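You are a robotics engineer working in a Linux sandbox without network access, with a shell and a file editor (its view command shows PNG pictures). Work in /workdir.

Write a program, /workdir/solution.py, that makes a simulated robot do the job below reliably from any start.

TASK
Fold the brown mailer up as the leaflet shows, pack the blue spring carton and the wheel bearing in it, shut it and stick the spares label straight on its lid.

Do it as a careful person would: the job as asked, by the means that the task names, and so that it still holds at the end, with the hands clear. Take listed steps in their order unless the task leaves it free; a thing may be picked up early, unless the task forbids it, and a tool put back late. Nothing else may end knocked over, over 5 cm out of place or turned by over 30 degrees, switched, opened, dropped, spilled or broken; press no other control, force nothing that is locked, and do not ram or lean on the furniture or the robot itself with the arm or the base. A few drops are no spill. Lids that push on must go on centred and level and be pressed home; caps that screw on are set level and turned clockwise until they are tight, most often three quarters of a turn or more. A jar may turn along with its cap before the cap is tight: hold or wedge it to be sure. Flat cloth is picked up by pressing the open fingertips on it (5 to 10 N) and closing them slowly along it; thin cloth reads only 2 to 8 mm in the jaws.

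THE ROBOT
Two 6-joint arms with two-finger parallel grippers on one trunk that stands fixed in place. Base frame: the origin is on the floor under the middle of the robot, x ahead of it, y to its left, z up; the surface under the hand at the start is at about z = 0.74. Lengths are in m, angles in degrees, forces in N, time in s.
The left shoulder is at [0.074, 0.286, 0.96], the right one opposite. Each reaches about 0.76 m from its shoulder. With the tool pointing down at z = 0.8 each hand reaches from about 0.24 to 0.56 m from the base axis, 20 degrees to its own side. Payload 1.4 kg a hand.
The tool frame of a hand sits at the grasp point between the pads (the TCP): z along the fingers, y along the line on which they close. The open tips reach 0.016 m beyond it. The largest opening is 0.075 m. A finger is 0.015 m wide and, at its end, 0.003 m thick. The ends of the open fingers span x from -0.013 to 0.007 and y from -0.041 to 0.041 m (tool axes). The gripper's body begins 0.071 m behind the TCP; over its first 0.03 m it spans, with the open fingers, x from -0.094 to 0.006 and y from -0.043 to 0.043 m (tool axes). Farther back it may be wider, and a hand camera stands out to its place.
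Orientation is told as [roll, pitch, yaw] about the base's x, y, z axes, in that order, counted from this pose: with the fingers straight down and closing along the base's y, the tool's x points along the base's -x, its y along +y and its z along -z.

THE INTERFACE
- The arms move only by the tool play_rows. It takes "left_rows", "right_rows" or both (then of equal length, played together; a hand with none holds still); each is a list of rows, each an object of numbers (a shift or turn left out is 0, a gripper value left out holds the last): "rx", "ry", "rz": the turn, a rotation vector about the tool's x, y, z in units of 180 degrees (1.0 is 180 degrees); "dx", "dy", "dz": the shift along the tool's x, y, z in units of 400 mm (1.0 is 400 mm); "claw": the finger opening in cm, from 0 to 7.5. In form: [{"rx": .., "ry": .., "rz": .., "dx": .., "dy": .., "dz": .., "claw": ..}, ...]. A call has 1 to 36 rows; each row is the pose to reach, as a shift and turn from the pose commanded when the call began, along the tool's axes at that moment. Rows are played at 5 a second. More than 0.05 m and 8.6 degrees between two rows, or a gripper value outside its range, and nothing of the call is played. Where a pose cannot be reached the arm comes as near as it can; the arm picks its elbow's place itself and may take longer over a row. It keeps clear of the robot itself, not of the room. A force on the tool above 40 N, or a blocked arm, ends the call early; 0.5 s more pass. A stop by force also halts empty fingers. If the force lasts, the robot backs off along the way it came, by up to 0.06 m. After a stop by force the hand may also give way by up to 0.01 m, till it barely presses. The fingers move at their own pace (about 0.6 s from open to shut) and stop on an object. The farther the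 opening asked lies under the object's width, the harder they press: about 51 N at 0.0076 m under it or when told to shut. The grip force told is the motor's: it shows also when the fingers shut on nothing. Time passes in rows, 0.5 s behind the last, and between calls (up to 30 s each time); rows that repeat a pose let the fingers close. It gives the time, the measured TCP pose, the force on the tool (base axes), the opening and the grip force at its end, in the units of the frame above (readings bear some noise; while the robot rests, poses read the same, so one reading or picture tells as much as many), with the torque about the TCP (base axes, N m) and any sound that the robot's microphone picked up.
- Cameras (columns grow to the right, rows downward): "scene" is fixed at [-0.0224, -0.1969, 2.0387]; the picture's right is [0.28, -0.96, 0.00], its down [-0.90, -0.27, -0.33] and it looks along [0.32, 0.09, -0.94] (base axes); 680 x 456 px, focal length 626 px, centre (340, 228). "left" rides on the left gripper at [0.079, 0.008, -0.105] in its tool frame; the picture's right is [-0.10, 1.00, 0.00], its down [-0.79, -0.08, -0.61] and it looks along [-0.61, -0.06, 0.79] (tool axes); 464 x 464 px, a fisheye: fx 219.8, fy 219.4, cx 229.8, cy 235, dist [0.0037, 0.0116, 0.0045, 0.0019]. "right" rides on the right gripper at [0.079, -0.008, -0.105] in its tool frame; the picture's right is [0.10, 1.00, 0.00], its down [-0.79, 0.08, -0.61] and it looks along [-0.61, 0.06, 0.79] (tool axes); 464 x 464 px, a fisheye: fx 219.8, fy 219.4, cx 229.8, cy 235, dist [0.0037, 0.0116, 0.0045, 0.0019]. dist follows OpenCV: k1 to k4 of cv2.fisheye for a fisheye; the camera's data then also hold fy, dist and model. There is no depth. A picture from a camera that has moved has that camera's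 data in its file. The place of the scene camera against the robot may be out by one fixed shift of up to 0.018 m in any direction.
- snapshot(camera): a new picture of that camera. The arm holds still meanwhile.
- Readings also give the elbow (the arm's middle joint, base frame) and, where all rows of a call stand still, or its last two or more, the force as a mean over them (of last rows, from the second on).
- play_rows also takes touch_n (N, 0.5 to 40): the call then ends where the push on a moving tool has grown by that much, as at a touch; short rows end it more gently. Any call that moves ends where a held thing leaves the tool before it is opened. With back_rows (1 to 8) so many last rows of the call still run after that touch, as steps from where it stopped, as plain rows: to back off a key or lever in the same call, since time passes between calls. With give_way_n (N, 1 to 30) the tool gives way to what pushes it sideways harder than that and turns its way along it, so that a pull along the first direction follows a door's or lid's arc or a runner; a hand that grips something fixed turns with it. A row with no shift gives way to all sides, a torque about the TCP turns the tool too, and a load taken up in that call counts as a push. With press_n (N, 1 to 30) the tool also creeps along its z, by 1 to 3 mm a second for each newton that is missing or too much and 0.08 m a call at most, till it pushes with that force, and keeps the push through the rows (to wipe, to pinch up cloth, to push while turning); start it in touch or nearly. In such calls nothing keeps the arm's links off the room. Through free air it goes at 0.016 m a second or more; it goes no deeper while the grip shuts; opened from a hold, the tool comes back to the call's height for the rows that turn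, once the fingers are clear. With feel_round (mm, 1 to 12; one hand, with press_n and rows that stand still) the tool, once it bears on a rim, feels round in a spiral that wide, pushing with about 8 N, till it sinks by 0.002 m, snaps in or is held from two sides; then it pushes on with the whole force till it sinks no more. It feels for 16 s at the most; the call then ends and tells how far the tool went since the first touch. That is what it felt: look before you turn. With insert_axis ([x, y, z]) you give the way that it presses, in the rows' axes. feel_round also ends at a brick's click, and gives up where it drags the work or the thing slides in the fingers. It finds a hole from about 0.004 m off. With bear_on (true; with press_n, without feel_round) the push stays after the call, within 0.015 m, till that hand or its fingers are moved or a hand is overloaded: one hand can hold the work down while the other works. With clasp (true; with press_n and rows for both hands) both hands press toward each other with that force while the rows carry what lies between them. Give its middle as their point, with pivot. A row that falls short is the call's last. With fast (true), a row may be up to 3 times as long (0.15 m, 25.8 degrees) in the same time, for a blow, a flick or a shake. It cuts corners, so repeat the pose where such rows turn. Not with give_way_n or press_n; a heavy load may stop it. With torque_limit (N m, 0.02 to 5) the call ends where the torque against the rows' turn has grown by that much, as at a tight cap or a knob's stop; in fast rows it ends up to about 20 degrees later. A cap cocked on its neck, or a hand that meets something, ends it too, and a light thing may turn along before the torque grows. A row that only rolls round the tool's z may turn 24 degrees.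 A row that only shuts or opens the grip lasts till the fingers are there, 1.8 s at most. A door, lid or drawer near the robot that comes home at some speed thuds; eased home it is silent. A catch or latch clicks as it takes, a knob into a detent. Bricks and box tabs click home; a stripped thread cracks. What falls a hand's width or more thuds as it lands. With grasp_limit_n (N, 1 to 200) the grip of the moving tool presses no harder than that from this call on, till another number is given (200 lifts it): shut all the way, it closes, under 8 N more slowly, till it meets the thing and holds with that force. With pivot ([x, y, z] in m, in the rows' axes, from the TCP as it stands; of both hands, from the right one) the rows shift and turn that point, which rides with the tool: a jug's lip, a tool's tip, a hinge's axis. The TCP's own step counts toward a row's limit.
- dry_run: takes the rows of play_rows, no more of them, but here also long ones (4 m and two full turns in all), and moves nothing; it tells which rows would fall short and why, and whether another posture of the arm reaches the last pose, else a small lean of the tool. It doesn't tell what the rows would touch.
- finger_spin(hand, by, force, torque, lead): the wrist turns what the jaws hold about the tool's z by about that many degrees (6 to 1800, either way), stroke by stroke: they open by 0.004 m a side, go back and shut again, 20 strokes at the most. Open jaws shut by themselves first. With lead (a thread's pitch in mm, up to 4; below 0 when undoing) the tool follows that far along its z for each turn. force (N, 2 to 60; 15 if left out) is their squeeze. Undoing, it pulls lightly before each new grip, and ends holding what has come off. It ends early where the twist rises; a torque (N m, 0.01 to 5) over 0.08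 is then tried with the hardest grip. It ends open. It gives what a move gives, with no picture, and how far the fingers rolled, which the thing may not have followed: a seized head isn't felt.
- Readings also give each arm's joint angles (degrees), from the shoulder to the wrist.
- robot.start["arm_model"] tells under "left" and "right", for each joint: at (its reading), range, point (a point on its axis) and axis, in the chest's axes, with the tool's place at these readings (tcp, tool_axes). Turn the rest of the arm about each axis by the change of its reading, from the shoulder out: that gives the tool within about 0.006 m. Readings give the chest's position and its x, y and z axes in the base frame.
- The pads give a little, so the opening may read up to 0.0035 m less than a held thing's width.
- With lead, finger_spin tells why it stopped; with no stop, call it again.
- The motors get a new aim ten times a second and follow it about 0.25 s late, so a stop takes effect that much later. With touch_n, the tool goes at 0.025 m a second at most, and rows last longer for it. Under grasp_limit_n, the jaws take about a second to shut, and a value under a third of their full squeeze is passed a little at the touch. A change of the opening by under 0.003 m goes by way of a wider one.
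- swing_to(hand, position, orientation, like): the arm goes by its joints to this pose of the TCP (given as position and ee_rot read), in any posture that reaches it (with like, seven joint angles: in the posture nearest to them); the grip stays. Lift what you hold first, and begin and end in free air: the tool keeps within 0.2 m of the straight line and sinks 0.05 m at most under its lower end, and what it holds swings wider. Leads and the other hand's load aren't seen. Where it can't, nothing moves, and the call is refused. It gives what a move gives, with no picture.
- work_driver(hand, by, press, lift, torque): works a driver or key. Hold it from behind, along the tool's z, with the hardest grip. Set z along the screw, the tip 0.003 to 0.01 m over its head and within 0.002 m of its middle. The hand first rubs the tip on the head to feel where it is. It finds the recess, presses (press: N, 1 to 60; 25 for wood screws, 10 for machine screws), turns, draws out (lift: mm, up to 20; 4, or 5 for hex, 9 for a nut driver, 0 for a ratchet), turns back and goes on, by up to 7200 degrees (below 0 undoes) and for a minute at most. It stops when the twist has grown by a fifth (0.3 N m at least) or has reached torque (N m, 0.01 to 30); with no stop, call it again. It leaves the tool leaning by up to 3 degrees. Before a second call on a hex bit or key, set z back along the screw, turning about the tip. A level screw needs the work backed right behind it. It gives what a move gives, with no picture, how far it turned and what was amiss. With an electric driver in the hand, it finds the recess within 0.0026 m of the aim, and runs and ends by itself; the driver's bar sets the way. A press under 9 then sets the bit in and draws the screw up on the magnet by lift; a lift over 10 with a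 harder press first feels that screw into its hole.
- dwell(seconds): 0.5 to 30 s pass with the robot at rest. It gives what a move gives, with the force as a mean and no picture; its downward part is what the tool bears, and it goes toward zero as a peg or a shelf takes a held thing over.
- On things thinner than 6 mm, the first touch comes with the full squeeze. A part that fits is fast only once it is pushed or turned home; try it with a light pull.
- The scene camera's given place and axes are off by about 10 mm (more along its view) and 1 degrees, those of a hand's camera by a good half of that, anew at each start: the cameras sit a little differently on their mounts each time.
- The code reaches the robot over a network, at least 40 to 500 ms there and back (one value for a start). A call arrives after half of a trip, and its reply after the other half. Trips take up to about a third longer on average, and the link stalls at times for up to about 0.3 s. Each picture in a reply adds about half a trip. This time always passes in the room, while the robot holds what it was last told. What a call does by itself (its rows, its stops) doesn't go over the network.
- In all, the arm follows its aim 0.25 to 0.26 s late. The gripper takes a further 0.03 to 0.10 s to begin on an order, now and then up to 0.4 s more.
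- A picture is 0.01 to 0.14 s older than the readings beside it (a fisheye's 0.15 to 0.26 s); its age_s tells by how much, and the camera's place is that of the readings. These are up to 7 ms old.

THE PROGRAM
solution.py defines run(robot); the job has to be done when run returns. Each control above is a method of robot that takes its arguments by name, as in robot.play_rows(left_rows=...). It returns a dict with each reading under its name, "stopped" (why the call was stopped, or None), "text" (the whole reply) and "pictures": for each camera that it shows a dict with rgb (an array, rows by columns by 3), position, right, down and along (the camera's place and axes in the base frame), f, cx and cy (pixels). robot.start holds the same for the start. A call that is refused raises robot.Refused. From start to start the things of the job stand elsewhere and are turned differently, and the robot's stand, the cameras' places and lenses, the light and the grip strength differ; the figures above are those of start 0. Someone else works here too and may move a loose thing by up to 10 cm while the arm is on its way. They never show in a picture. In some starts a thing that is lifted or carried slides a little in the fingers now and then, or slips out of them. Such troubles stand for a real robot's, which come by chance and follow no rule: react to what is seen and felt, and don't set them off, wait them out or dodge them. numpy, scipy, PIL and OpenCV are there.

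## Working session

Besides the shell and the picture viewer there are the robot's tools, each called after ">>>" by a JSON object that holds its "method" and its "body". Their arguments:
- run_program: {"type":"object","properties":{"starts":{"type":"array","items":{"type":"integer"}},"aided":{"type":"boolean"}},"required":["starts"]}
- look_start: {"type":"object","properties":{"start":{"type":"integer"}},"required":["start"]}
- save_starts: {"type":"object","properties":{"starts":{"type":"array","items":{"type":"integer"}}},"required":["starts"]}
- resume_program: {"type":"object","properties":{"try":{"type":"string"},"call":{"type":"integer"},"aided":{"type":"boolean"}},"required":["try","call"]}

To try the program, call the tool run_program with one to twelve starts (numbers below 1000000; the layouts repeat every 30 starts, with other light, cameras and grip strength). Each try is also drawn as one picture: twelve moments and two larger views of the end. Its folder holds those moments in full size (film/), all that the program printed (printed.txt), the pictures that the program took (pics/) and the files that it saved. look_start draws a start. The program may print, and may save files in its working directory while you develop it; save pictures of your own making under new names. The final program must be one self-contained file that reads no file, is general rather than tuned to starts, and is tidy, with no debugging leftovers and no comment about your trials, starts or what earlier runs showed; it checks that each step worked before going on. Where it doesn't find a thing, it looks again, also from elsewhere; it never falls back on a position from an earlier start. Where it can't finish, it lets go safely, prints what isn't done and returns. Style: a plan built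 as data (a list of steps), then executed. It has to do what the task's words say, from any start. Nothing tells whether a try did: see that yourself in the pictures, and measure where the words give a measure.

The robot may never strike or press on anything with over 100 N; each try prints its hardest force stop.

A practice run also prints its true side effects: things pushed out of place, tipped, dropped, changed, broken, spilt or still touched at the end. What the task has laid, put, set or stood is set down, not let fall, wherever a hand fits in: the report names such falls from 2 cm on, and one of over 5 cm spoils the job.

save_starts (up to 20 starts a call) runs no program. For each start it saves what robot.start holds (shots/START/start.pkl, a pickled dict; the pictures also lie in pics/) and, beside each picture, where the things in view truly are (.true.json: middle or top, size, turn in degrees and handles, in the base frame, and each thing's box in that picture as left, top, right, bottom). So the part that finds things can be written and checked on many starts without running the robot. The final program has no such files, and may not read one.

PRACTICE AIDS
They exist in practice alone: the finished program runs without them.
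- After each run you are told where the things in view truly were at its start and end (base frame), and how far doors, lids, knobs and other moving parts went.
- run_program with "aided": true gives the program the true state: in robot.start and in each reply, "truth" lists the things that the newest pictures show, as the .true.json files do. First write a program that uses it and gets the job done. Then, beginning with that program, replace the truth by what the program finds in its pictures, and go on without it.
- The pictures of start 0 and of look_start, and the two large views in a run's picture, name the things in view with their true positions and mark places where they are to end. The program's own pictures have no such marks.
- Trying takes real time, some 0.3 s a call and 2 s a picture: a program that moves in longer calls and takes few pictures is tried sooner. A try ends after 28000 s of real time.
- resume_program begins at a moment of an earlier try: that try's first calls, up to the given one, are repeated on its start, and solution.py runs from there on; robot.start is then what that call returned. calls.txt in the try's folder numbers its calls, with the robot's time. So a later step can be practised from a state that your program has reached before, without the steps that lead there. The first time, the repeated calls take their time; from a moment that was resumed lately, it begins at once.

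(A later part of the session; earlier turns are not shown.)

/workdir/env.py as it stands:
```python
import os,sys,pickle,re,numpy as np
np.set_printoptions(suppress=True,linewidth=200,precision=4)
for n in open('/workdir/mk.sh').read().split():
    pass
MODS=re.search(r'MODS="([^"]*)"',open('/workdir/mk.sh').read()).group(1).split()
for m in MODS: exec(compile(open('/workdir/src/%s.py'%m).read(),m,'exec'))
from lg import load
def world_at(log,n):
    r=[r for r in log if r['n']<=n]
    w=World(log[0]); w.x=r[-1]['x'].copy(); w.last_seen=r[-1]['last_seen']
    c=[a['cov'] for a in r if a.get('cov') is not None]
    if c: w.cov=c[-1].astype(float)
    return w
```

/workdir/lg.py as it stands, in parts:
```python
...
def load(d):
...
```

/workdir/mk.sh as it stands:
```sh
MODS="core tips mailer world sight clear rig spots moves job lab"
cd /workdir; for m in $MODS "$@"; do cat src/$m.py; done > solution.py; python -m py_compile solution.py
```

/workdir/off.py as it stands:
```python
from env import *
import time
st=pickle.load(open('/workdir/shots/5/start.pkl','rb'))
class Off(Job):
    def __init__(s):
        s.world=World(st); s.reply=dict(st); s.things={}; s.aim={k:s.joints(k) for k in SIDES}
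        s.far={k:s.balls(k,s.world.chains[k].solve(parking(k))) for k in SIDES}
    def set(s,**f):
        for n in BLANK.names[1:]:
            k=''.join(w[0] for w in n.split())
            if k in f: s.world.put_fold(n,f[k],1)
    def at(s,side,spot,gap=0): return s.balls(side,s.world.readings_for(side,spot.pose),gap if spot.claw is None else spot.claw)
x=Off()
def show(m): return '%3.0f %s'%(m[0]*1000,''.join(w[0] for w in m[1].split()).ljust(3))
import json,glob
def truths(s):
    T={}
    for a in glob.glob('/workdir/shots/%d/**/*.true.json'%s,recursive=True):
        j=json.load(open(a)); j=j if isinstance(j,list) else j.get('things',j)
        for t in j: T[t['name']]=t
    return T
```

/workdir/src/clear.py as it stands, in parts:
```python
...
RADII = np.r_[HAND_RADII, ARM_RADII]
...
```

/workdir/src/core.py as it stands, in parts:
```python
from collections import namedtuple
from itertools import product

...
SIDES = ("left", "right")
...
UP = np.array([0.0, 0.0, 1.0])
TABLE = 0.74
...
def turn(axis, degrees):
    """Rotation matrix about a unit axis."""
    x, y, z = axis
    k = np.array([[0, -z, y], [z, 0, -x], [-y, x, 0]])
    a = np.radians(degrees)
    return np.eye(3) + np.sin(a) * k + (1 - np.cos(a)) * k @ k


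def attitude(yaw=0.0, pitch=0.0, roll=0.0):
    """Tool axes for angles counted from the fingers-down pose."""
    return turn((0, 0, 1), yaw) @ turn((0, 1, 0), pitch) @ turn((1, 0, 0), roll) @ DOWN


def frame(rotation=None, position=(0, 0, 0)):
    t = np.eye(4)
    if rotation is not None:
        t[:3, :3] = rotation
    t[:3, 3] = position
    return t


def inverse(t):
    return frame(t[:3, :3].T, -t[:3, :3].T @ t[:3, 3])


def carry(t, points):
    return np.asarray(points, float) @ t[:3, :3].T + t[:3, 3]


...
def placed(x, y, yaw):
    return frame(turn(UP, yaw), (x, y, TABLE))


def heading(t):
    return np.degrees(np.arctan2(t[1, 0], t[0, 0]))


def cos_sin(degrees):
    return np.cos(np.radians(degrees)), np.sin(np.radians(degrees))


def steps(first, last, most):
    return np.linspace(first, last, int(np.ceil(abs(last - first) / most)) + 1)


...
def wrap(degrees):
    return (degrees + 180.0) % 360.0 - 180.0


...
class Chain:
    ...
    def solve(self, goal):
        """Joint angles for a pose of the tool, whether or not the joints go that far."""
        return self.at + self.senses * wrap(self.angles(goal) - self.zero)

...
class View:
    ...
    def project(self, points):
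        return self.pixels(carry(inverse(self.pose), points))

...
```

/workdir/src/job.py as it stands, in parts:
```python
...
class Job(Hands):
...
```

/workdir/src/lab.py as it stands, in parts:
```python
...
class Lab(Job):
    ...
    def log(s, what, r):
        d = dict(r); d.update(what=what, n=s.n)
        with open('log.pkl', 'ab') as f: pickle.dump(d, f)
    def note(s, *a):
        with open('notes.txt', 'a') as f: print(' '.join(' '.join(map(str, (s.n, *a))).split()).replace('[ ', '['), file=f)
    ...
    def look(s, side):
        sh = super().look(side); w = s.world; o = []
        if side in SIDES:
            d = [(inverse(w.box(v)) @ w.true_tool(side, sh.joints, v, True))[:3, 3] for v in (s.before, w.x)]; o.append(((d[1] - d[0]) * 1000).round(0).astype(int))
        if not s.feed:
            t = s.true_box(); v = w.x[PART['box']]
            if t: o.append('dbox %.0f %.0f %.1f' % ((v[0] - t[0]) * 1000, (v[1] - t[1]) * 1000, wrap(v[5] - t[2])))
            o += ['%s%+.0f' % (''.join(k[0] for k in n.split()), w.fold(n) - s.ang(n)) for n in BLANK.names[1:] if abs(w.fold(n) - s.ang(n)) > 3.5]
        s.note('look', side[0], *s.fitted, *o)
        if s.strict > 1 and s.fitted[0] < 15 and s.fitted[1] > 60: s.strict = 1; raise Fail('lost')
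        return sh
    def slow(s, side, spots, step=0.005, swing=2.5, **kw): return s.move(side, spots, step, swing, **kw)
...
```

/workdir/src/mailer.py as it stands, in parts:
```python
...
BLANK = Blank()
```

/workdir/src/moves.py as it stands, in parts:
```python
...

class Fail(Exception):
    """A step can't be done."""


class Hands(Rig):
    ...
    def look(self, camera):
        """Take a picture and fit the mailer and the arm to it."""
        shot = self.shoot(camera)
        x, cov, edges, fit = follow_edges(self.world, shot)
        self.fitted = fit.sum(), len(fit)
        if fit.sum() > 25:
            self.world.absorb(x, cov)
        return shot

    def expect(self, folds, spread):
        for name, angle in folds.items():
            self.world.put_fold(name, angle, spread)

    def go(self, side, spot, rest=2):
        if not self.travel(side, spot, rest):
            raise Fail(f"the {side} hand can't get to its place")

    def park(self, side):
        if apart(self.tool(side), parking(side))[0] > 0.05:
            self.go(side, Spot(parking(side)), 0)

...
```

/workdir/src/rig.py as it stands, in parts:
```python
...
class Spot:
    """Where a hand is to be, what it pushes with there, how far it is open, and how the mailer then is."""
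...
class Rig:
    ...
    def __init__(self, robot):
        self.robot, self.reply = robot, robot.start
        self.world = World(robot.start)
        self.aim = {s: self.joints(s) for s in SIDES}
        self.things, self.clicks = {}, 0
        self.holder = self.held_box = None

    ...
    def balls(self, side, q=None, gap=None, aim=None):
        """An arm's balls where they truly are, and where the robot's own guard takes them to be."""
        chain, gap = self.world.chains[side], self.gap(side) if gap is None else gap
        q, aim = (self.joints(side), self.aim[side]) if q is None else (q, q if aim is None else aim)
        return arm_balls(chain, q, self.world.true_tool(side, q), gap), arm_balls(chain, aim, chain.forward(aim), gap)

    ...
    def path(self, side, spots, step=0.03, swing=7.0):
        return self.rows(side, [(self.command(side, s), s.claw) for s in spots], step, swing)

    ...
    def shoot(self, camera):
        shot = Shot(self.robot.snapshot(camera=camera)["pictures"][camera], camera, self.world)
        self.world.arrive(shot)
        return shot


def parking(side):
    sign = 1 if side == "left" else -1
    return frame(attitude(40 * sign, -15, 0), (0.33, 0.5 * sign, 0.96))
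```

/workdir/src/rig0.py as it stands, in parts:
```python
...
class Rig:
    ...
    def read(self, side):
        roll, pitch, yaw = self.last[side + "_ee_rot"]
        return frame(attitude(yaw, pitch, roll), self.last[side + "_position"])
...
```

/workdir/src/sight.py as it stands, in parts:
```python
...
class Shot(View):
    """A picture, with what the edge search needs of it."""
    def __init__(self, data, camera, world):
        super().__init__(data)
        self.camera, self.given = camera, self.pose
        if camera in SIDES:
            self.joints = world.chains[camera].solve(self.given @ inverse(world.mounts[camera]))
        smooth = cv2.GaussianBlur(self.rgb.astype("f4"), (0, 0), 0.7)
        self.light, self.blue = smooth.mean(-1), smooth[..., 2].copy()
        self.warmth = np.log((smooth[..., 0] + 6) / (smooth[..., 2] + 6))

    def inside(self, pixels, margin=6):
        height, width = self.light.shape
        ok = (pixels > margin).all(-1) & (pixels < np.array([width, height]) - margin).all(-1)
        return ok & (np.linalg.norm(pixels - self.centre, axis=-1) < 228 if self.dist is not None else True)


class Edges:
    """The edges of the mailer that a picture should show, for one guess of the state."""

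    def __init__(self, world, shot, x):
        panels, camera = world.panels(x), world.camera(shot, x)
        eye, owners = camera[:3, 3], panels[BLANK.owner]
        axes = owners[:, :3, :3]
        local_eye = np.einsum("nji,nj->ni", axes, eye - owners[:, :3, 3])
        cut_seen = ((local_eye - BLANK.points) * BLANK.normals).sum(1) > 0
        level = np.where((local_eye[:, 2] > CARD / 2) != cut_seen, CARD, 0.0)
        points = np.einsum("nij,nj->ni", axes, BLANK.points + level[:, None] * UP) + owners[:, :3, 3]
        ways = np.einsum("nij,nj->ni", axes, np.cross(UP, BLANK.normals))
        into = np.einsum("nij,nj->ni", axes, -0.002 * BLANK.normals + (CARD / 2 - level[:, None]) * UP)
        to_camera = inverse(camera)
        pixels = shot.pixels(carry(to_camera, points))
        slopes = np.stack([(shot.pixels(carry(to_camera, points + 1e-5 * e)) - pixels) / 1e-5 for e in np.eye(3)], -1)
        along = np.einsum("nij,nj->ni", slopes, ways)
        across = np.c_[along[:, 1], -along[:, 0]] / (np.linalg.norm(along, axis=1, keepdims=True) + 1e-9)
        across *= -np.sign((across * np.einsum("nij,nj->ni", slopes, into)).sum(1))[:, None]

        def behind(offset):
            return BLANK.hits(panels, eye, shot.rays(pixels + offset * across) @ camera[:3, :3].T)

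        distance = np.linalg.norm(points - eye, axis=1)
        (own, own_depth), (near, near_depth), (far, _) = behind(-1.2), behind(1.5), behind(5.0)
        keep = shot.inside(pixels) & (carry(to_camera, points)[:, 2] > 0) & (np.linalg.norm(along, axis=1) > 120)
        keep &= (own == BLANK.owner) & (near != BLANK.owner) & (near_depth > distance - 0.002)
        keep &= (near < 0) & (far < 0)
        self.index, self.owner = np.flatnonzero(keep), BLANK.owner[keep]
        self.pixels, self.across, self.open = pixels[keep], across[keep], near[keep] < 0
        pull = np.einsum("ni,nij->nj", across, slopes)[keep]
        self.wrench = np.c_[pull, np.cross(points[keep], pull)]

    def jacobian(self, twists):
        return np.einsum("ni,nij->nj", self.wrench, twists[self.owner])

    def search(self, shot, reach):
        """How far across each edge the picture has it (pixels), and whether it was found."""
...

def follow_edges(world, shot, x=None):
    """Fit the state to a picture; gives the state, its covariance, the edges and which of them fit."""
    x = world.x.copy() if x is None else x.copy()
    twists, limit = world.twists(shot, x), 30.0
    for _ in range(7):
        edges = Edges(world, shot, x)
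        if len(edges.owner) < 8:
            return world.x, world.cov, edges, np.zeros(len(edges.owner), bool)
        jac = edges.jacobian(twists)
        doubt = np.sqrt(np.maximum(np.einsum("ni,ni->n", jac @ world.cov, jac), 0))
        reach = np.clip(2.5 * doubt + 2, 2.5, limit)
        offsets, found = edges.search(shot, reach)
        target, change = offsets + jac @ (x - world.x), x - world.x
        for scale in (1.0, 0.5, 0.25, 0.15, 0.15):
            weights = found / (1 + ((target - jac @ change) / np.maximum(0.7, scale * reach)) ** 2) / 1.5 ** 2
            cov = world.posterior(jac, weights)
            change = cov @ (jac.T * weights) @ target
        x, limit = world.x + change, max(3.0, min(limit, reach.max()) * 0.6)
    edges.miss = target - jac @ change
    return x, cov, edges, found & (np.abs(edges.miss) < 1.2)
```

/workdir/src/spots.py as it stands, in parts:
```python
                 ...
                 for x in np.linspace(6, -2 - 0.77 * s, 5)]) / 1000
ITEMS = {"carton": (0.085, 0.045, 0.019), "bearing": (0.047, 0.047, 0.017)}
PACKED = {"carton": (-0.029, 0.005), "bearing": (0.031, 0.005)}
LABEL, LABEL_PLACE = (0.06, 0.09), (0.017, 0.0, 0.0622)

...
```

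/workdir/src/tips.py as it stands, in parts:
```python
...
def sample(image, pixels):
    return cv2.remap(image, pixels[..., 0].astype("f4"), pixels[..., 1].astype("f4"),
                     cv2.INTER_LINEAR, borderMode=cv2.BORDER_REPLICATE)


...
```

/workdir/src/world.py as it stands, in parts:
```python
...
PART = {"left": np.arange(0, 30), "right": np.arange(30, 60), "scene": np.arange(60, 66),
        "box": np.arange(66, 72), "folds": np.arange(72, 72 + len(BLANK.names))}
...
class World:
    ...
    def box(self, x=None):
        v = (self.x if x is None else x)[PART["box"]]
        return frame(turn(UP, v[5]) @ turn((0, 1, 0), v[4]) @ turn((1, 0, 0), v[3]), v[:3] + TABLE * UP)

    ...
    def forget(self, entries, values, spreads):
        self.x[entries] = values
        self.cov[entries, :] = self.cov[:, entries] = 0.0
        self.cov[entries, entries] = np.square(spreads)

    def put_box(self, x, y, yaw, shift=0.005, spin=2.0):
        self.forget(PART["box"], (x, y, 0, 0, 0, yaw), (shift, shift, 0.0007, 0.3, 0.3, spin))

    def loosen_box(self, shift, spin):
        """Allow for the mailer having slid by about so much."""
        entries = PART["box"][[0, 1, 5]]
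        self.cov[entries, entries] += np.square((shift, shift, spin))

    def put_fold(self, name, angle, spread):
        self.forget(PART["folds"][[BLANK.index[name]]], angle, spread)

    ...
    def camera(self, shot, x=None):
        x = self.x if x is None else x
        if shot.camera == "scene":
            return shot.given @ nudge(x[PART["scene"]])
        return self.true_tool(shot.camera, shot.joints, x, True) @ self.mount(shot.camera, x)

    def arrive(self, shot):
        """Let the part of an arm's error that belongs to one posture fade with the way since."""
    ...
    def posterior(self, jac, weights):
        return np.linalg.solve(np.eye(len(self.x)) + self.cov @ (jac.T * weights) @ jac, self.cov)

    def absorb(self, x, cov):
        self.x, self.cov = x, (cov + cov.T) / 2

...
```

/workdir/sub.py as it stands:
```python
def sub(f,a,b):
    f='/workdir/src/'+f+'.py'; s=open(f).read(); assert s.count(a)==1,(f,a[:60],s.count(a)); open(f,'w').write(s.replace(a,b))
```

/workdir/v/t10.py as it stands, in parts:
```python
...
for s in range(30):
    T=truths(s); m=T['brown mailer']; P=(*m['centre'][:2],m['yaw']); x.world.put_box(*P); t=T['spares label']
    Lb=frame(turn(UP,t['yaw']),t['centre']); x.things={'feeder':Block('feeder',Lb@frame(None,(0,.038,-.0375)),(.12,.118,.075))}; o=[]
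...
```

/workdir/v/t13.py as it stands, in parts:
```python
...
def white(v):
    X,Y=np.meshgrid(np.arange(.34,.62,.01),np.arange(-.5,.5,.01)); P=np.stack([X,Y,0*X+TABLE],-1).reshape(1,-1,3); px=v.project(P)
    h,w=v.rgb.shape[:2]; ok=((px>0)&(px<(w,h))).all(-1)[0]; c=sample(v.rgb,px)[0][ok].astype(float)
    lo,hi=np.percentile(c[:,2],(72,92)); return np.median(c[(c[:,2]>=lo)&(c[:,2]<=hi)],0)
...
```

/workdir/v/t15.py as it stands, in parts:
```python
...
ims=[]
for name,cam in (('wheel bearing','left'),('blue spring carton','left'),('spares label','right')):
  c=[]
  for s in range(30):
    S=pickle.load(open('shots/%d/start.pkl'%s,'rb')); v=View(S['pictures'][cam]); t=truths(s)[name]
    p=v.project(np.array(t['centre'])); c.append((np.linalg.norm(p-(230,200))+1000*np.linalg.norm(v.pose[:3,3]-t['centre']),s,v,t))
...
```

View /workdir/v/a.png

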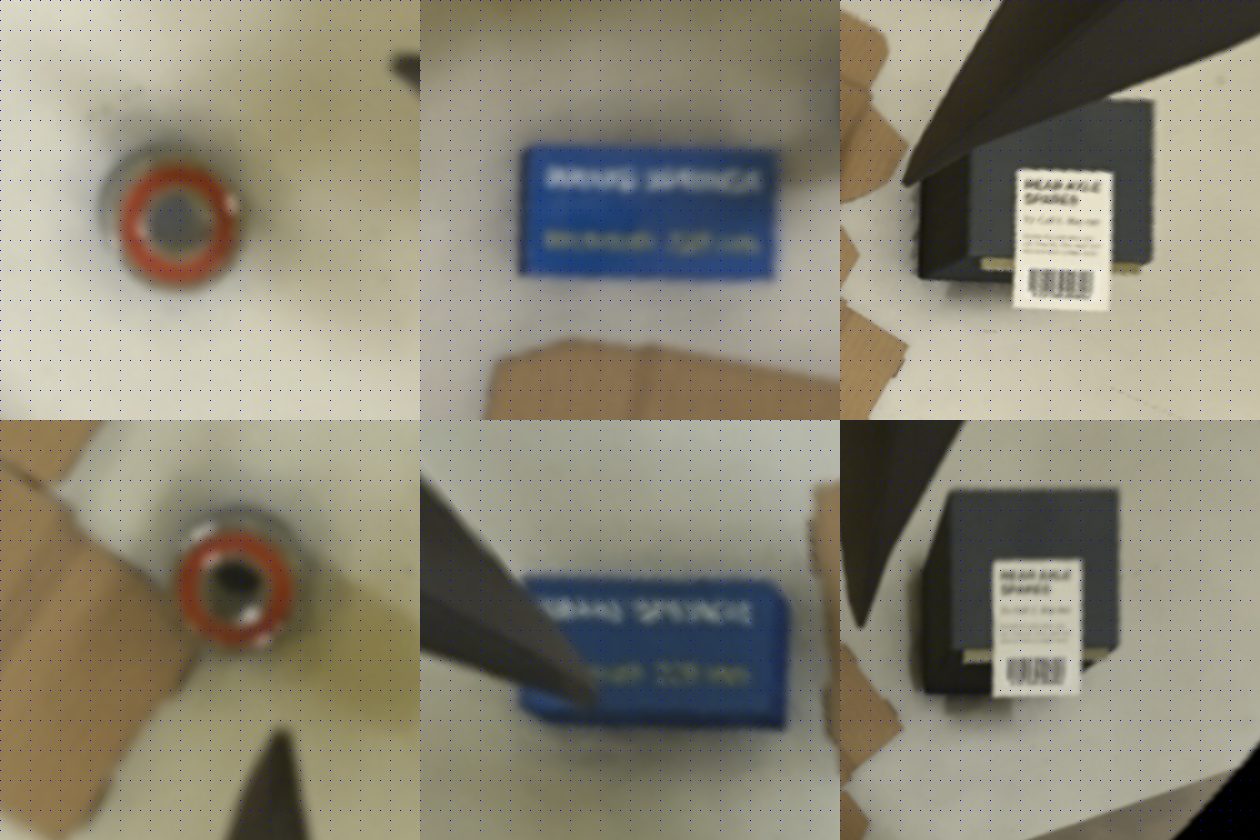

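```bash
cd /workdir && cat > src/find.py <<'E'


# ------------------------------------------------------- finding things in a picture

ITEMS = {"carton": (0.085, 0.045, 0.019), "bearing": (0.047, 0.047, 0.017)}
LABEL = (0.06, 0.09, 0.0)
FEEDER, FEEDER_MIDDLE = (0.12, 0.118, 0.075), (0.0, 0.038, -0.0375)
LEAFLET_LEAN = 36.0

Looks = namedtuple("Looks", "colour parts height swing cell")
Match = namedtuple("Match", "pose score agreement")


def corners(size, middle=(0, 0, 0)):
    return np.array(list(product((-0.5, 0.5), repeat=3))) * size + middle


def disc(radius, height):
    return np.array([(*np.multiply(radius, cos_sin(a)), height) for a in range(0, 360, 15)])


def printed(*points):
    """Points on the leaflet, given in mm to the left and up the sheet from the middle of its foot."""
    cos, sin = cos_sin(LEAFLET_LEAN)
    return np.array([(up * sin, left, up * cos) for left, up in points]) / 1000


# Each part is a convex patch with the colour (1), without it (-1) or unknown (0); around them the colour is absent.
LOOKS = {
    "carton": Looks("blue", [(corners(ITEMS["carton"]), 1)], 0.0095, 90, 0.0045),
    "bearing": Looks("red", [(disc(0.019, 0.0085), 1), (disc(0.012, 0.0085), -1)], 0.0085, 0, 0.002),
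    "feeder": Looks("dark", [(corners((0.12, 0.11, 0.075), FEEDER_MIDDLE), 1), (corners(LABEL), -1)], 0.075, 180, 0.005),
    "label": Looks("pale", [(corners(LABEL), 1)], 0.0622, 15, 0.002),
    "leaflet": Looks("card", [(printed((157, 40), (157, 55), (125, 78), (49, 52), (49, 37), (82, 7)), 1),
                              (printed((-44, 7), (-44, 74), (-158, 74), (-158, 7)), 1),
                              (printed((-95, 16), (-95, 66), (-130, 66), (-130, 16)), -1)], 0.0, 15, 0.005),
    "table": Looks("table", [(corners((0.04, 1.0, 0), (-0.02, 0, 0)), -1), (corners((0.04, 1.0, 0), (0.02, 0, 0)), 1),
                             (corners((0.04, 1.0, 0), (0.06, 0, 0)), 0), (corners((0.04, 1.0, 0), (-0.06, 0, 0)), 0)], 0.0, 8, 0.008),
}


def mailer_looks(world):
    panels = inverse(world.box()) @ world.panels()
    return Looks("card", [(carry(p, np.c_[o, 0 * o[:, 0]]), 1) for p, o in zip(panels, BLANK.outlines)], 0.0, 180, 0.009)


def match(shot, looks, pose, reach, spins, cell):
    """The best place of a thing within reach (m) of a pose, among these turns, in a picture laid flat at its height."""
    eye, middle = shot.pose[:3, 3], pose[:3, 3]

    def flattened(points):
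        return (eye - middle + (points - eye) * (middle[2] - eye[2]) / np.minimum(points[:, 2:] - eye[2], -0.04))[:, :2] / cell

    poses = [pose @ frame(turn(UP, spin)) for spin in spins]
    patches = [[flattened(carry(p, points)) for points, _ in looks.parts] for p in poses]
    border = int(np.ceil(2 * looks.cell / cell))
    half = min(int(max(np.abs(patch).max() for group in patches for patch in group)) + border + 1, 220)
    far = np.ceil(np.broadcast_to(reach, 2) / cell).astype(int)
    x, y = np.meshgrid(*(np.arange(-half - n, half + n + 1) * cell for n in far))
    local = carry(inverse(shot.pose), middle + np.stack([x, y, 0 * x], -1))
    pixels = shot.pixels(local)
    seen = sample(shot.evidence(looks.colour), pixels) * (shot.inside(pixels, 1) & (local[..., 2] > 0))
    best = Match(pose, -1.0, 0.0)
    for turned, group in zip(poses, patches):
        kernel, covered = np.zeros((2, 2 * half + 1, 2 * half + 1), "f4")
        for patch, (_, weight) in zip(group, looks.parts):
            hull = cv2.convexHull(np.round((patch + half) * 16).astype(np.int32))
            cv2.fillConvexPoly(kernel, hull, weight, shift=4)
            cv2.fillConvexPoly(covered, hull, 1, shift=4)
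        kernel -= cv2.dilate(covered, cv2.getStructuringElement(cv2.MORPH_ELLIPSE, (2 * border + 1,) * 2)) - covered
        sides = [np.maximum(sign * kernel, 0) for sign in (1, -1)]
        kernel = (sides[0] / (sides[0].sum() + 1) - sides[1] / (sides[1].sum() + 1)) / 2
        scores = cv2.matchTemplate(seen, kernel, cv2.TM_CCORR)
        if scores.max() > best.score:
            rows, columns = np.nonzero(scores > scores.max() - 0.001)
            row, column = np.unravel_index(scores.argmax(), scores.shape)
            near = np.hypot(rows - row, columns - column) < 4
            shift = (np.array([columns[near].mean(), rows[near].mean()]) - far) * cell
            known = np.abs(seen[row:row + len(kernel), column:column + len(kernel)] * kernel).sum()
            best = Match(frame(None, (*shift, 0)) @ turned, scores.max(), scores.max() / (known + 1e-6))
    return best


def locate(shot, looks, pose, reach, swing=None, rounds=3):
    """Search for a thing, from coarse to fine."""
    size = max(np.linalg.norm(points[:, :2], axis=1).max() for points, _ in looks.parts)
    swing, cell = looks.swing if swing is None else min(swing, looks.swing), looks.cell
    for _ in range(rounds):
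        step = np.degrees(1.5 * cell / size)
        found = match(shot, looks, pose, reach, steps(-swing, swing, step), cell)
        pose, reach, swing, cell = found.pose, 3 * cell, min(swing, 1.2 * step), cell / 2.5
    return found
E
python - <<'E'
from sub import sub
sub('spots','''ITEMS = {"carton": (0.085, 0.045, 0.019), "bearing": (0.047, 0.047, 0.017)}
''','')
sub('spots','LABEL, LABEL_PLACE = (0.06, 0.09), (0.017, 0.0, 0.0622)','LABEL_PLACE = (0.017, 0.0, 0.0622)')
sub('sight','''        self.warmth = np.log((smooth[..., 0] + 6) / (smooth[..., 2] + 6))
''','''        self.warmth = np.log((smooth[..., 0] + 6) / (smooth[..., 2] + 6))
        self.smooth, self.white = smooth, None
        self.hidden = np.zeros(self.light.shape, "f4")

    def table_colour(self):
        """The colour of the bare table, which the picture has to show much of."""
        x, y = np.meshgrid(np.arange(0.34, 0.62, 0.01), np.arange(-0.5, 0.5, 0.01))
        pixels = self.project(np.stack([x, y, 0 * x + TABLE], -1))
        colours = sample(self.smooth, pixels)[self.inside(pixels) & (sample(self.hidden, pixels) == 0)]
        low, high = np.percentile(colours[:, 2], (72, 92))
        return np.median(colours[(colours[:, 2] >= low) & (colours[:, 2] <= high)], 0)

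    def hide(self, centres, radii):
        """Rule out what these balls cover."""
        local = carry(inverse(self.pose), centres)
        room = np.square(local).sum(1) - np.square(radii)
        ahead = room > np.square(radii)
        height, width = self.light.shape
        rays = self.rays(np.stack(np.meshgrid(np.arange(0.5, width, 2), np.arange(0.5, height, 2)), -1))
        covered = (rays @ local[ahead].T > np.sqrt(room[ahead])).any(-1)
        self.hidden = np.maximum(self.hidden, cv2.resize(covered.astype("f4"), (width, height)))

    def evidence(self, colour):
        """For each pixel, whether it has this colour (1) or not (-1); 0 where it can't tell."""
        red, green, blue = np.moveaxis(np.log((self.smooth + 4) / (self.white + 4)), -1, 0)
        light = self.light / self.white.mean()
        lit = np.clip((light - 0.15) / 0.1, 0, 1)
        redness, warmth = red - green, red - blue
        if colour == "card":
            value = np.minimum((redness - 0.09) / 0.03, (0.4 - redness) / 0.05)
        elif colour == "pale":
            value = (0.07 - redness) / 0.04
        elif colour == "table":
            value = np.minimum((0.06 - redness) / 0.03, (light - 0.4) / 0.1)
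            lit = 1 - np.clip(self.evidence("card"), 0, 1) * 0.5
        elif colour == "dark":
            value, lit = (0.48 - light) / 0.14, 1
        else:
            value = (-warmth - 0.3) / 0.15 if colour == "blue" else (redness - 0.33) / 0.1
            lit = np.clip((light - 0.08) / 0.08, 0, 1)
        return (np.clip(value, -1, 1) * lit * (1 - self.hidden)).astype("f4")
''')
sub('sight','''        keep &= (near < 0) & (far < 0)
''','''        keep &= (near < 0) & (far < 0) & (sample(shot.hidden, pixels[None])[0] == 0)
''')
sub('rig','''        shot = Shot(self.robot.snapshot(camera=camera)["pictures"][camera], camera, self.world)
        self.world.arrive(shot)
        return shot
''','''        shot = Shot(self.robot.snapshot(camera=camera)["pictures"][camera], camera, self.world)
        self.world.arrive(shot)
        return self.prepare(shot)

    def prepare(self, shot):
        """Give a picture its true place and its white, and rule out the arms in it."""
        shot.pose = self.world.camera(shot)
        for side in SIDES:
            chain, (centres, _) = self.world.chains[side], self.balls(side)
            shot.hide(centres, RADII + (0.001 if side == shot.camera else 0.01))
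            shot.hide(np.linspace(centres[-1], chain.points[1], 7), np.full(7, 0.055))
        if shot.camera not in self.whites:
            self.whites[shot.camera] = shot.table_colour()
        shot.white = self.whites[shot.camera]
        return shot
''')
sub('rig','self.things, self.clicks = {}, 0','self.things, self.whites, self.clicks = {}, {}, 0')
E
sed -i 's/world sight clear/world sight find clear/' mk.sh
cat > v/t16.py <<'E'
import sys; sys.path.insert(0,'/workdir')
from off import *
class Rb:
    def __init__(s,st): s.start=st
for s in range(30):
    S=pickle.load(open('shots/%d/start.pkl'%s,'rb')); x=Job(Rb(S)); T=truths(s); t0=time.time()
    sh=x.prepare(Shot(S['pictures']['scene'],'scene',x.world)); o=[]
    def rep(n,m,t,sym=360):
        d=(m.pose[:2,3]-t['centre'][:2])*1000; o.append('%s %3.0f %3.0f %4.0f s%.2f a%.2f'%(n,*d,(heading(m.pose)-t['yaw']+sym/2)%sym-sym/2,m.score,m.agreement))
    def at(n,x,y): return frame(None,(x,y,TABLE+LOOKS[n].height))
    rep('M',locate(sh,mailer_looks(x.world),placed(.42,0,0),(.2,.3),rounds=2),T['brown mailer'])
    rep('C',locate(sh,LOOKS['carton'],at('carton',.45,.1),(.3,.6),rounds=2),T['blue spring carton'],180)
    rep('B',locate(sh,LOOKS['bearing'],at('bearing',.45,.1),(.3,.6),rounds=2),T['wheel bearing'],1e-3)
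    rep('F',locate(sh,LOOKS['feeder'],at('feeder',.48,-.25),(.27,.35),rounds=2),T['spares label'])
    m=locate(sh,LOOKS['leaflet'],at('leaflet',.72,.05),(.2,.35),rounds=2); o.append('L %.3f %5.2f %2.0f s%.2f'%(*m.pose[:2,3],heading(m.pose),m.score))
    m=locate(sh,LOOKS['table'],at('table',.25,0),(.17,0),rounds=1); o.append('T %.3f %2.0f s%.2f'%(m.pose[0,3],heading(m.pose),m.score))
    print('%2d'%s,'|'.join(o),'%.1f'%(time.time()-t0))
E
python v/t16.py
```

```text
 0 M -32 -10    0 s0.52 a0.96|C -126 -147  -11 s0.26 a0.66|B -83 -325   -0 s0.08 a0.36|F -34  -8   -1 s0.55 a0.88|L 0.817  0.10  0 s0.31|T 0.154 -1 s0.39 0.6
 1 M   1  31    1 s0.73 a0.93|C  -5  35    1 s0.90 a0.98|B  -7  39   -0 s0.77 a0.92|F   9  39    1 s0.62 a0.93|L 0.697  0.18  1 s0.81|T 0.234  1 s0.24 0.4
 2 M  15  -7    0 s0.91 a0.98|C  12  -6    2 s0.89 a0.98|B  13  -4   -0 s0.72 a0.95|F  18  -4    2 s0.73 a0.87|L 0.825 -0.02 -4 s0.78|T 0.346  0 s0.34 0.4
 3 M  10  31   -1 s0.73 a0.96|C  28 -630  -63 s0.25 a0.66|B  54 -557    0 s0.07 a0.22|F -271  49  155 s0.36 a0.39|L 0.664 -0.05  5 s0.73|T 0.186 -1 s0.31 0.4
 4 M   9  -7    1 s0.81 a0.95|C   7  -6   -0 s0.90 a0.97|B   7  -6   -0 s0.74 a0.96|F -127 466  120 s0.45 a0.55|L 0.755  0.05 -5 s0.80|T 0.290  0 s0.19 0.4
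 5 M   8   0   -1 s0.90 a0.97|C  13   0   -1 s0.89 a0.98|B  16   1    0 s0.77 a0.94|F -209 -62 -157 s0.40 a0.54|L 0.687  0.05 -2 s0.80|T 0.194 -1 s0.42 0.4
 6 M  -5   4    1 s0.73 a0.95|C -261 -488   46 s0.27 a0.64|B  -9   4    0 s0.18 a0.94|F   0   8    3 s0.54 a0.86|L 0.599 -0.04 -11 s0.42|T 0.178  0 s0.43 0.4
 7 M  -7   2   -2 s0.57 a0.91|C  -4  -3    0 s0.82 a0.93|B -33  -5    0 s0.08 a0.13|F  -8   0   -1 s0.64 a0.88|L 0.687 -0.07 -9 s0.79|T 0.226  0 s0.27 0.5
 8 M  -7 -17    0 s0.58 a0.97|C  -8 -18   -0 s0.86 a0.95|B -181 -373    0 s0.08 a0.16|F  -3 -15    2 s0.81 a0.91|L 0.693 -0.04  6 s0.81|T 0.226  0 s0.34 0.4
 9 M   1  -2   -1 s0.60 a0.94|C -309 -93  -30 s0.23 a0.68|B -44 -93    0 s0.08 a0.16|F  -1  -1    2 s0.44 a0.86|L 0.643  0.03 -3 s0.77|T 0.186 -1 s0.22 0.4
10 M  -8   3    0 s0.73 a0.95|C  -7   2    2 s0.88 a0.97|B  -8   1    0 s0.75 a0.98|F  -8   7    4 s0.57 a0.89|L 0.728  0.07 -4 s0.77|T 0.274  0 s0.40 0.4
11 M  -6  30   -1 s0.92 a0.96|C  -3  29   -2 s0.90 a0.98|B  -3  30   -0 s0.74 a0.96|F  -6  34   -0 s0.75 a0.91|L 0.760  0.05 -1 s0.76|T 0.274  0 s0.32 0.4
12 M  12  20    2 s0.42 a0.90|C -323 -340   48 s0.26 a0.62|B  -1  27    0 s0.75 a0.93|F  14  32    3 s0.85 a0.93|L 0.712  0.18 -1 s0.81|T 0.242  1 s0.29 0.4
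13 M  -7   5   -0 s0.49 a0.96|C -240 -357   22 s0.25 a0.66|B  13 -49    0 s0.09 a0.21|F  -4   4    2 s0.66 a0.91|L 0.657  0.03  1 s0.79|T 0.178  0 s0.23 0.4
14 M   4  19   -1 s0.47 a0.92|C  -5  36    6 s0.39 a0.81|B -96 -90   -0 s0.10 a0.22|F  -1  10   -0 s0.75 a0.93|L 0.665 -0.06  4 s0.75|T 0.178  0 s0.25 0.4
15 M -13  18   -1 s0.94 a0.97|C -12  19    0 s0.91 a0.99|B -11  20    0 s0.74 a0.93|F -14  17    1 s0.80 a0.91|L 0.753 -0.05 -2 s0.79|T 0.266  0 s0.47 0.4
16 M -21   3    0 s0.53 a0.86|C -20  -3   12 s0.41 a0.84|B -317 -751    0 s0.09 a0.21|F -19   6    2 s0.74 a0.89|L 0.672 -0.00 -7 s0.79|T 0.210 -1 s0.19 0.4
17 M  -6   3   -0 s0.77 a0.93|C  -5  -2   -1 s0.87 a0.95|B  -3  -3    0 s0.80 a0.95|F -128 379  157 s0.39 a0.47|L 0.664  0.04  4 s0.79|T 0.226  0 s0.44 0.4
18 M -16   3    0 s0.61 a0.96|C -16  11   -1 s0.87 a0.97|B -17   9    0 s0.76 a0.95|F -13   5    2 s0.78 a0.91|L 0.770  0.10 -6 s0.80|T 0.314  0 s0.24 0.4
19 M  -2 -12   -1 s0.86 a0.98|C   4  -7   -2 s0.88 a0.98|B   1  -7   -0 s0.71 a0.89|F  -2 -19    2 s0.53 a0.91|L 0.758  0.01  2 s0.80|T 0.282 -1 s0.43 0.4
20 M   2   2    1 s0.52 a0.92|C  -1   7    0 s0.70 a0.90|B -247 169   -0 s0.11 a0.20|F   7   2    3 s0.66 a0.88|L 0.730  0.03 -9 s0.79|T 0.282  0 s0.17 0.5
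21 M   6 -37    1 s0.54 a0.90|C   5 -36    0 s0.89 a0.97|B -232 -87    0 s0.10 a0.21|F  17 -45    4 s0.57 a0.84|L 0.774 -0.15 -1 s0.75|T 0.250 -7 s0.13 0.4
22 M   4  -9    0 s0.55 a0.95|C   6  11   39 s0.31 a0.76|B -95 -19    0 s0.10 a0.27|F   7 -10    2 s0.52 a0.92|L 0.670  0.17 -1 s0.81|T 0.178 -1 s0.31 0.4
23 M   6  -2   -1 s0.55 a0.96|C -328 -14   45 s0.25 a0.64|B   9   0   -0 s0.72 a0.93|F   3   0    1 s0.50 a0.92|L 0.703  0.01  1 s0.81|T 0.234 -1 s0.30 0.4
24 M   4  12    1 s0.64 a0.94|C  -1  16    3 s0.87 a0.97|B   1  13   -0 s0.75 a0.94|F  12  15   -2 s0.75 a0.91|L 0.791 -0.09  9 s0.79|T 0.338  1 s0.26 0.4
25 M  23  19   -1 s0.54 a0.94|C  19  22    2 s0.55 a0.88|B -273 -331   -0 s0.09 a0.21|F  24  14    0 s0.80 a0.92|L 0.663 -0.07 -9 s0.79|T 0.202  0 s0.42 0.4
26 M   9  34   -1 s0.49 a0.87|C  17  36   -0 s0.86 a0.97|B  15  35   -0 s0.77 a0.95|F -166 434 -173 s0.39 a0.67|L 0.717  0.07 -6 s0.78|T 0.242 -1 s0.17 0.4
27 M   5 -15    1 s0.72 a0.95|C   2  -9   -0 s0.82 a0.93|B   2 -10   -0 s0.74 a0.92|F  10 -16    2 s0.86 a0.94|L 0.793 -0.00  2 s0.79|T 0.314  8 s0.11 0.4
28 M -26  17    1 s0.88 a0.90|C -35  14    1 s0.84 a0.93|B -31  15   -0 s0.79 a0.96|F -19  27    3 s0.76 a0.86|L 0.723  0.26  1 s0.76|T 0.266  1 s0.36 0.4
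29 M  16  57   -1 s0.48 a0.82|C  20  55   -2 s0.88 a0.97|B -107 163   -0 s0.08 a0.13|F  13  48    0 s0.76 a0.88|L 0.668 -0.04  0 s0.78|T 0.194 -1 s0.29 0.4
```

```bash
cd /workdir && python - <<'E'
from sub import sub
s=open('src/sight.py').read()
s=s[:s.index('def follow_edges')]+'''def cover(world, shot, x):
    """By how many pixels the card outweighs the table inside the mailer's outline."""
    local = carry(inverse(world.camera(shot, x)), BLANK.rim(world.panels(x)))
    pixels = np.round(np.clip(shot.pixels(local), -500, 1200) * 4).astype(np.int32)
    outline = np.zeros(shot.light.shape, "f4")
    for k in range(len(BLANK.names)):
        rim = pixels[(BLANK.owner == k) & (local[:, 2] > 0)]
        if len(rim) > 2:
            cv2.fillPoly(outline, [rim], 1, shift=2)
    return (outline * shot.evidence("card")).sum()


Fit = namedtuple("Fit", "x cov count share surprise cover")


def follow_edges(world, shot, x=None, limit=30.0):
    """Fit the state to a picture, beginning at x and searching so many pixels at the most.

    The fit tells how many edge points agree, their share of those that agree or disagree, and how unlikely the change is.
    """
    x = world.x.copy() if x is None else x.copy()
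    twists = world.twists(shot, x)
    for _ in range(7):
        edges = Edges(world, shot, x)
        if len(edges.owner) < 8:
            return Fit(world.x, world.cov, 0, 0.0, 0.0, -np.inf)
        jac = edges.jacobian(twists)
        doubt = np.sqrt(np.maximum(np.einsum("ni,ni->n", jac @ world.cov, jac), 0))
        reach = np.clip(2.5 * doubt + 2, 2.5, limit)
        offsets, found = edges.search(shot, reach)
        target, change = offsets + jac @ (x - world.x), x - world.x
        for scale in (1.0, 0.5, 0.25, 0.15, 0.15):
            weights = found / (1 + ((target - jac @ change) / np.maximum(0.7, scale * reach)) ** 2) / 1.5 ** 2
            cov = world.posterior(jac, weights)
            change = cov @ (jac.T * weights) @ target
        x, limit = world.x + change, max(3.0, min(limit, reach.max()) * 0.6)
    agree = found & (np.abs(target - jac @ change) < 1.2)
    inner, outer = sample(shot.evidence("card"), edges.pixels + edges.across * [[[-2.0]], [[4.0]]])
    disagree = ~agree & ((inner < -0.5) | (outer > 0.5))
    return Fit(x, cov, agree.sum(), agree.sum() / (agree.sum() + disagree.sum() + 1),
               change @ np.linalg.solve(world.cov, change), cover(world, shot, x))
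'''
open('src/sight.py','w').write(s)
sub('sight','''        self.index, self.owner = np.flatnonzero(keep), BLANK.owner[keep]
        self.pixels, self.across, self.open = pixels[keep], across[keep], near[keep] < 0
''','''        self.owner, self.pixels, self.across = BLANK.owner[keep], pixels[keep], across[keep]
''')
sub('sight','''        (own, own_depth), (near, near_depth), (far, _) = behind(-1.2), behind(1.5), behind(5.0)
''','''        own, near, far = behind(-1.2), behind(1.5), behind(5.0)
''')
sub('sight','''        distance = np.linalg.norm(points - eye, axis=1)
''','')
sub('sight','''        keep &= (own == BLANK.owner) & (near != BLANK.owner) & (near_depth > distance - 0.002)
        keep &= (near < 0) & (far < 0) & (sample''','''        keep &= (own == BLANK.owner) & (near < 0) & (far < 0) & (sample''')
sub('sight','''@ camera[:3, :3].T)
''','''@ camera[:3, :3].T)[0]
''')
sub('sight','value = np.minimum((redness - 0.09) / 0.03, (0.4 - redness) / 0.05)','value = np.minimum.reduce([(redness - 0.09) / 0.03, (0.4 - redness) / 0.05, (0.62 - green + blue) / 0.1])')
sub('world','''    def put_fold(''','''    def loosened(self, shift, spin):
        twin = copy(self)
        twin.cov = self.cov.copy()
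        twin.loosen_box(shift, spin)
        return twin

    def moved(self, box):
        """The state with the mailer at another place."""
        x = self.x.copy()
        x[PART["box"][[0, 1, 5]]] += (*(box - self.box())[:2, 3], wrap(heading(box) - heading(self.box())))
        return x

    def put_fold(''')
sub('core','from itertools','from copy import copy\nfrom itertools')
sub('moves','''        shot = self.shoot(camera)
        x, cov, edges, fit = follow_edges(self.world, shot)
        self.fitted = fit.sum(), len(fit)
        if fit.sum() > 25:
            self.world.absorb(x, cov)
        return shot
''','''        shot = self.shoot(camera)
        self.fit(shot)
        return shot

    def fit(self, shot):
        world = self.world
        fit = follow_edges(world, shot)
        if fit.share < 0.8 or fit.surprise > SURPRISE:
            x = world.moved(locate(shot, mailer_looks(world), world.box(), 0.13, 40, 2).pose)
            fits = [follow_edges(w, shot, x, 10) for w in (world, world.loosened(0.05, 15))]
            fit = max([fit, *fits], key=lambda f: (f.count > 25) * f.share - f.surprise / SURPRISE / 10)
        shot.fit, shot.found = fit, fit.count > 25 and fit.share > 0.6
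        if shot.found:
            world.absorb(fit.x, fit.cov)
            shot.pose = world.camera(shot)
''')
sub('moves','''class Fail(''','''SURPRISE = 45.0


class Fail(''')
sub('lab',"s.note('look', side[0], *s.fitted, *o)","s.note('look', side[0], sh.fit.count, '%.2f %.0f' % (sh.fit.share, sh.fit.surprise), '' if sh.found else 'LOST', *o)")
sub('lab',"        if s.strict > 1 and s.fitted[0] < 15 and s.fitted[1] > 60: s.strict = 1; raise Fail('lost')\n","")
E
cat > src/z1.py <<'E'
def job(x):
    x.feed=False; x.things={}; w=x.world; w.forget(PART['box'],(0,0,0,0,0,0),[1e-4]*6)
    for k in SIDES: x.park(k)
    sh=x.shoot('scene'); m=locate(sh,mailer_looks(w),placed(.42,0,0),(.2,.3),rounds=2)
    w.put_box(*m.pose[:2,3],heading(m.pose),.05,5); x.fit(sh)
    for k in SIDES:
        sg=1 if k==L else -1; c=carry(w.box(),(0,.049,0))
        for yaw,pitch,roll,d in ((-25,-8,0,(0,.13,.2)),(20,-20,-20,(.02,.12,.15))):
            p=c+np.array(d)*(1,sg,1); p[0]=np.clip(p[0],.34,.45); p[1]=sg*np.clip(sg*p[1],0,.3)
            x.go(k,Spot(frame(attitude(sg*yaw,pitch,sg*roll),p)),3); x.look(k)
        x.park(k)
E
sh mk.sh z1; for s in 2 9 28; do python fake.py $s 2>&1 | tail -3; done
```

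```text
  File "solution", line 785, in locate
  File "solution", line 744, in match
AttributeError: 'NoneType' object has no attribute 'pose'
  File "solution", line 785, in locate
  File "solution", line 744, in match
AttributeError: 'NoneType' object has no attribute 'pose'
  File "solution", line 785, in locate
  File "solution", line 744, in match
AttributeError: 'NoneType' object has no attribute 'pose'
```

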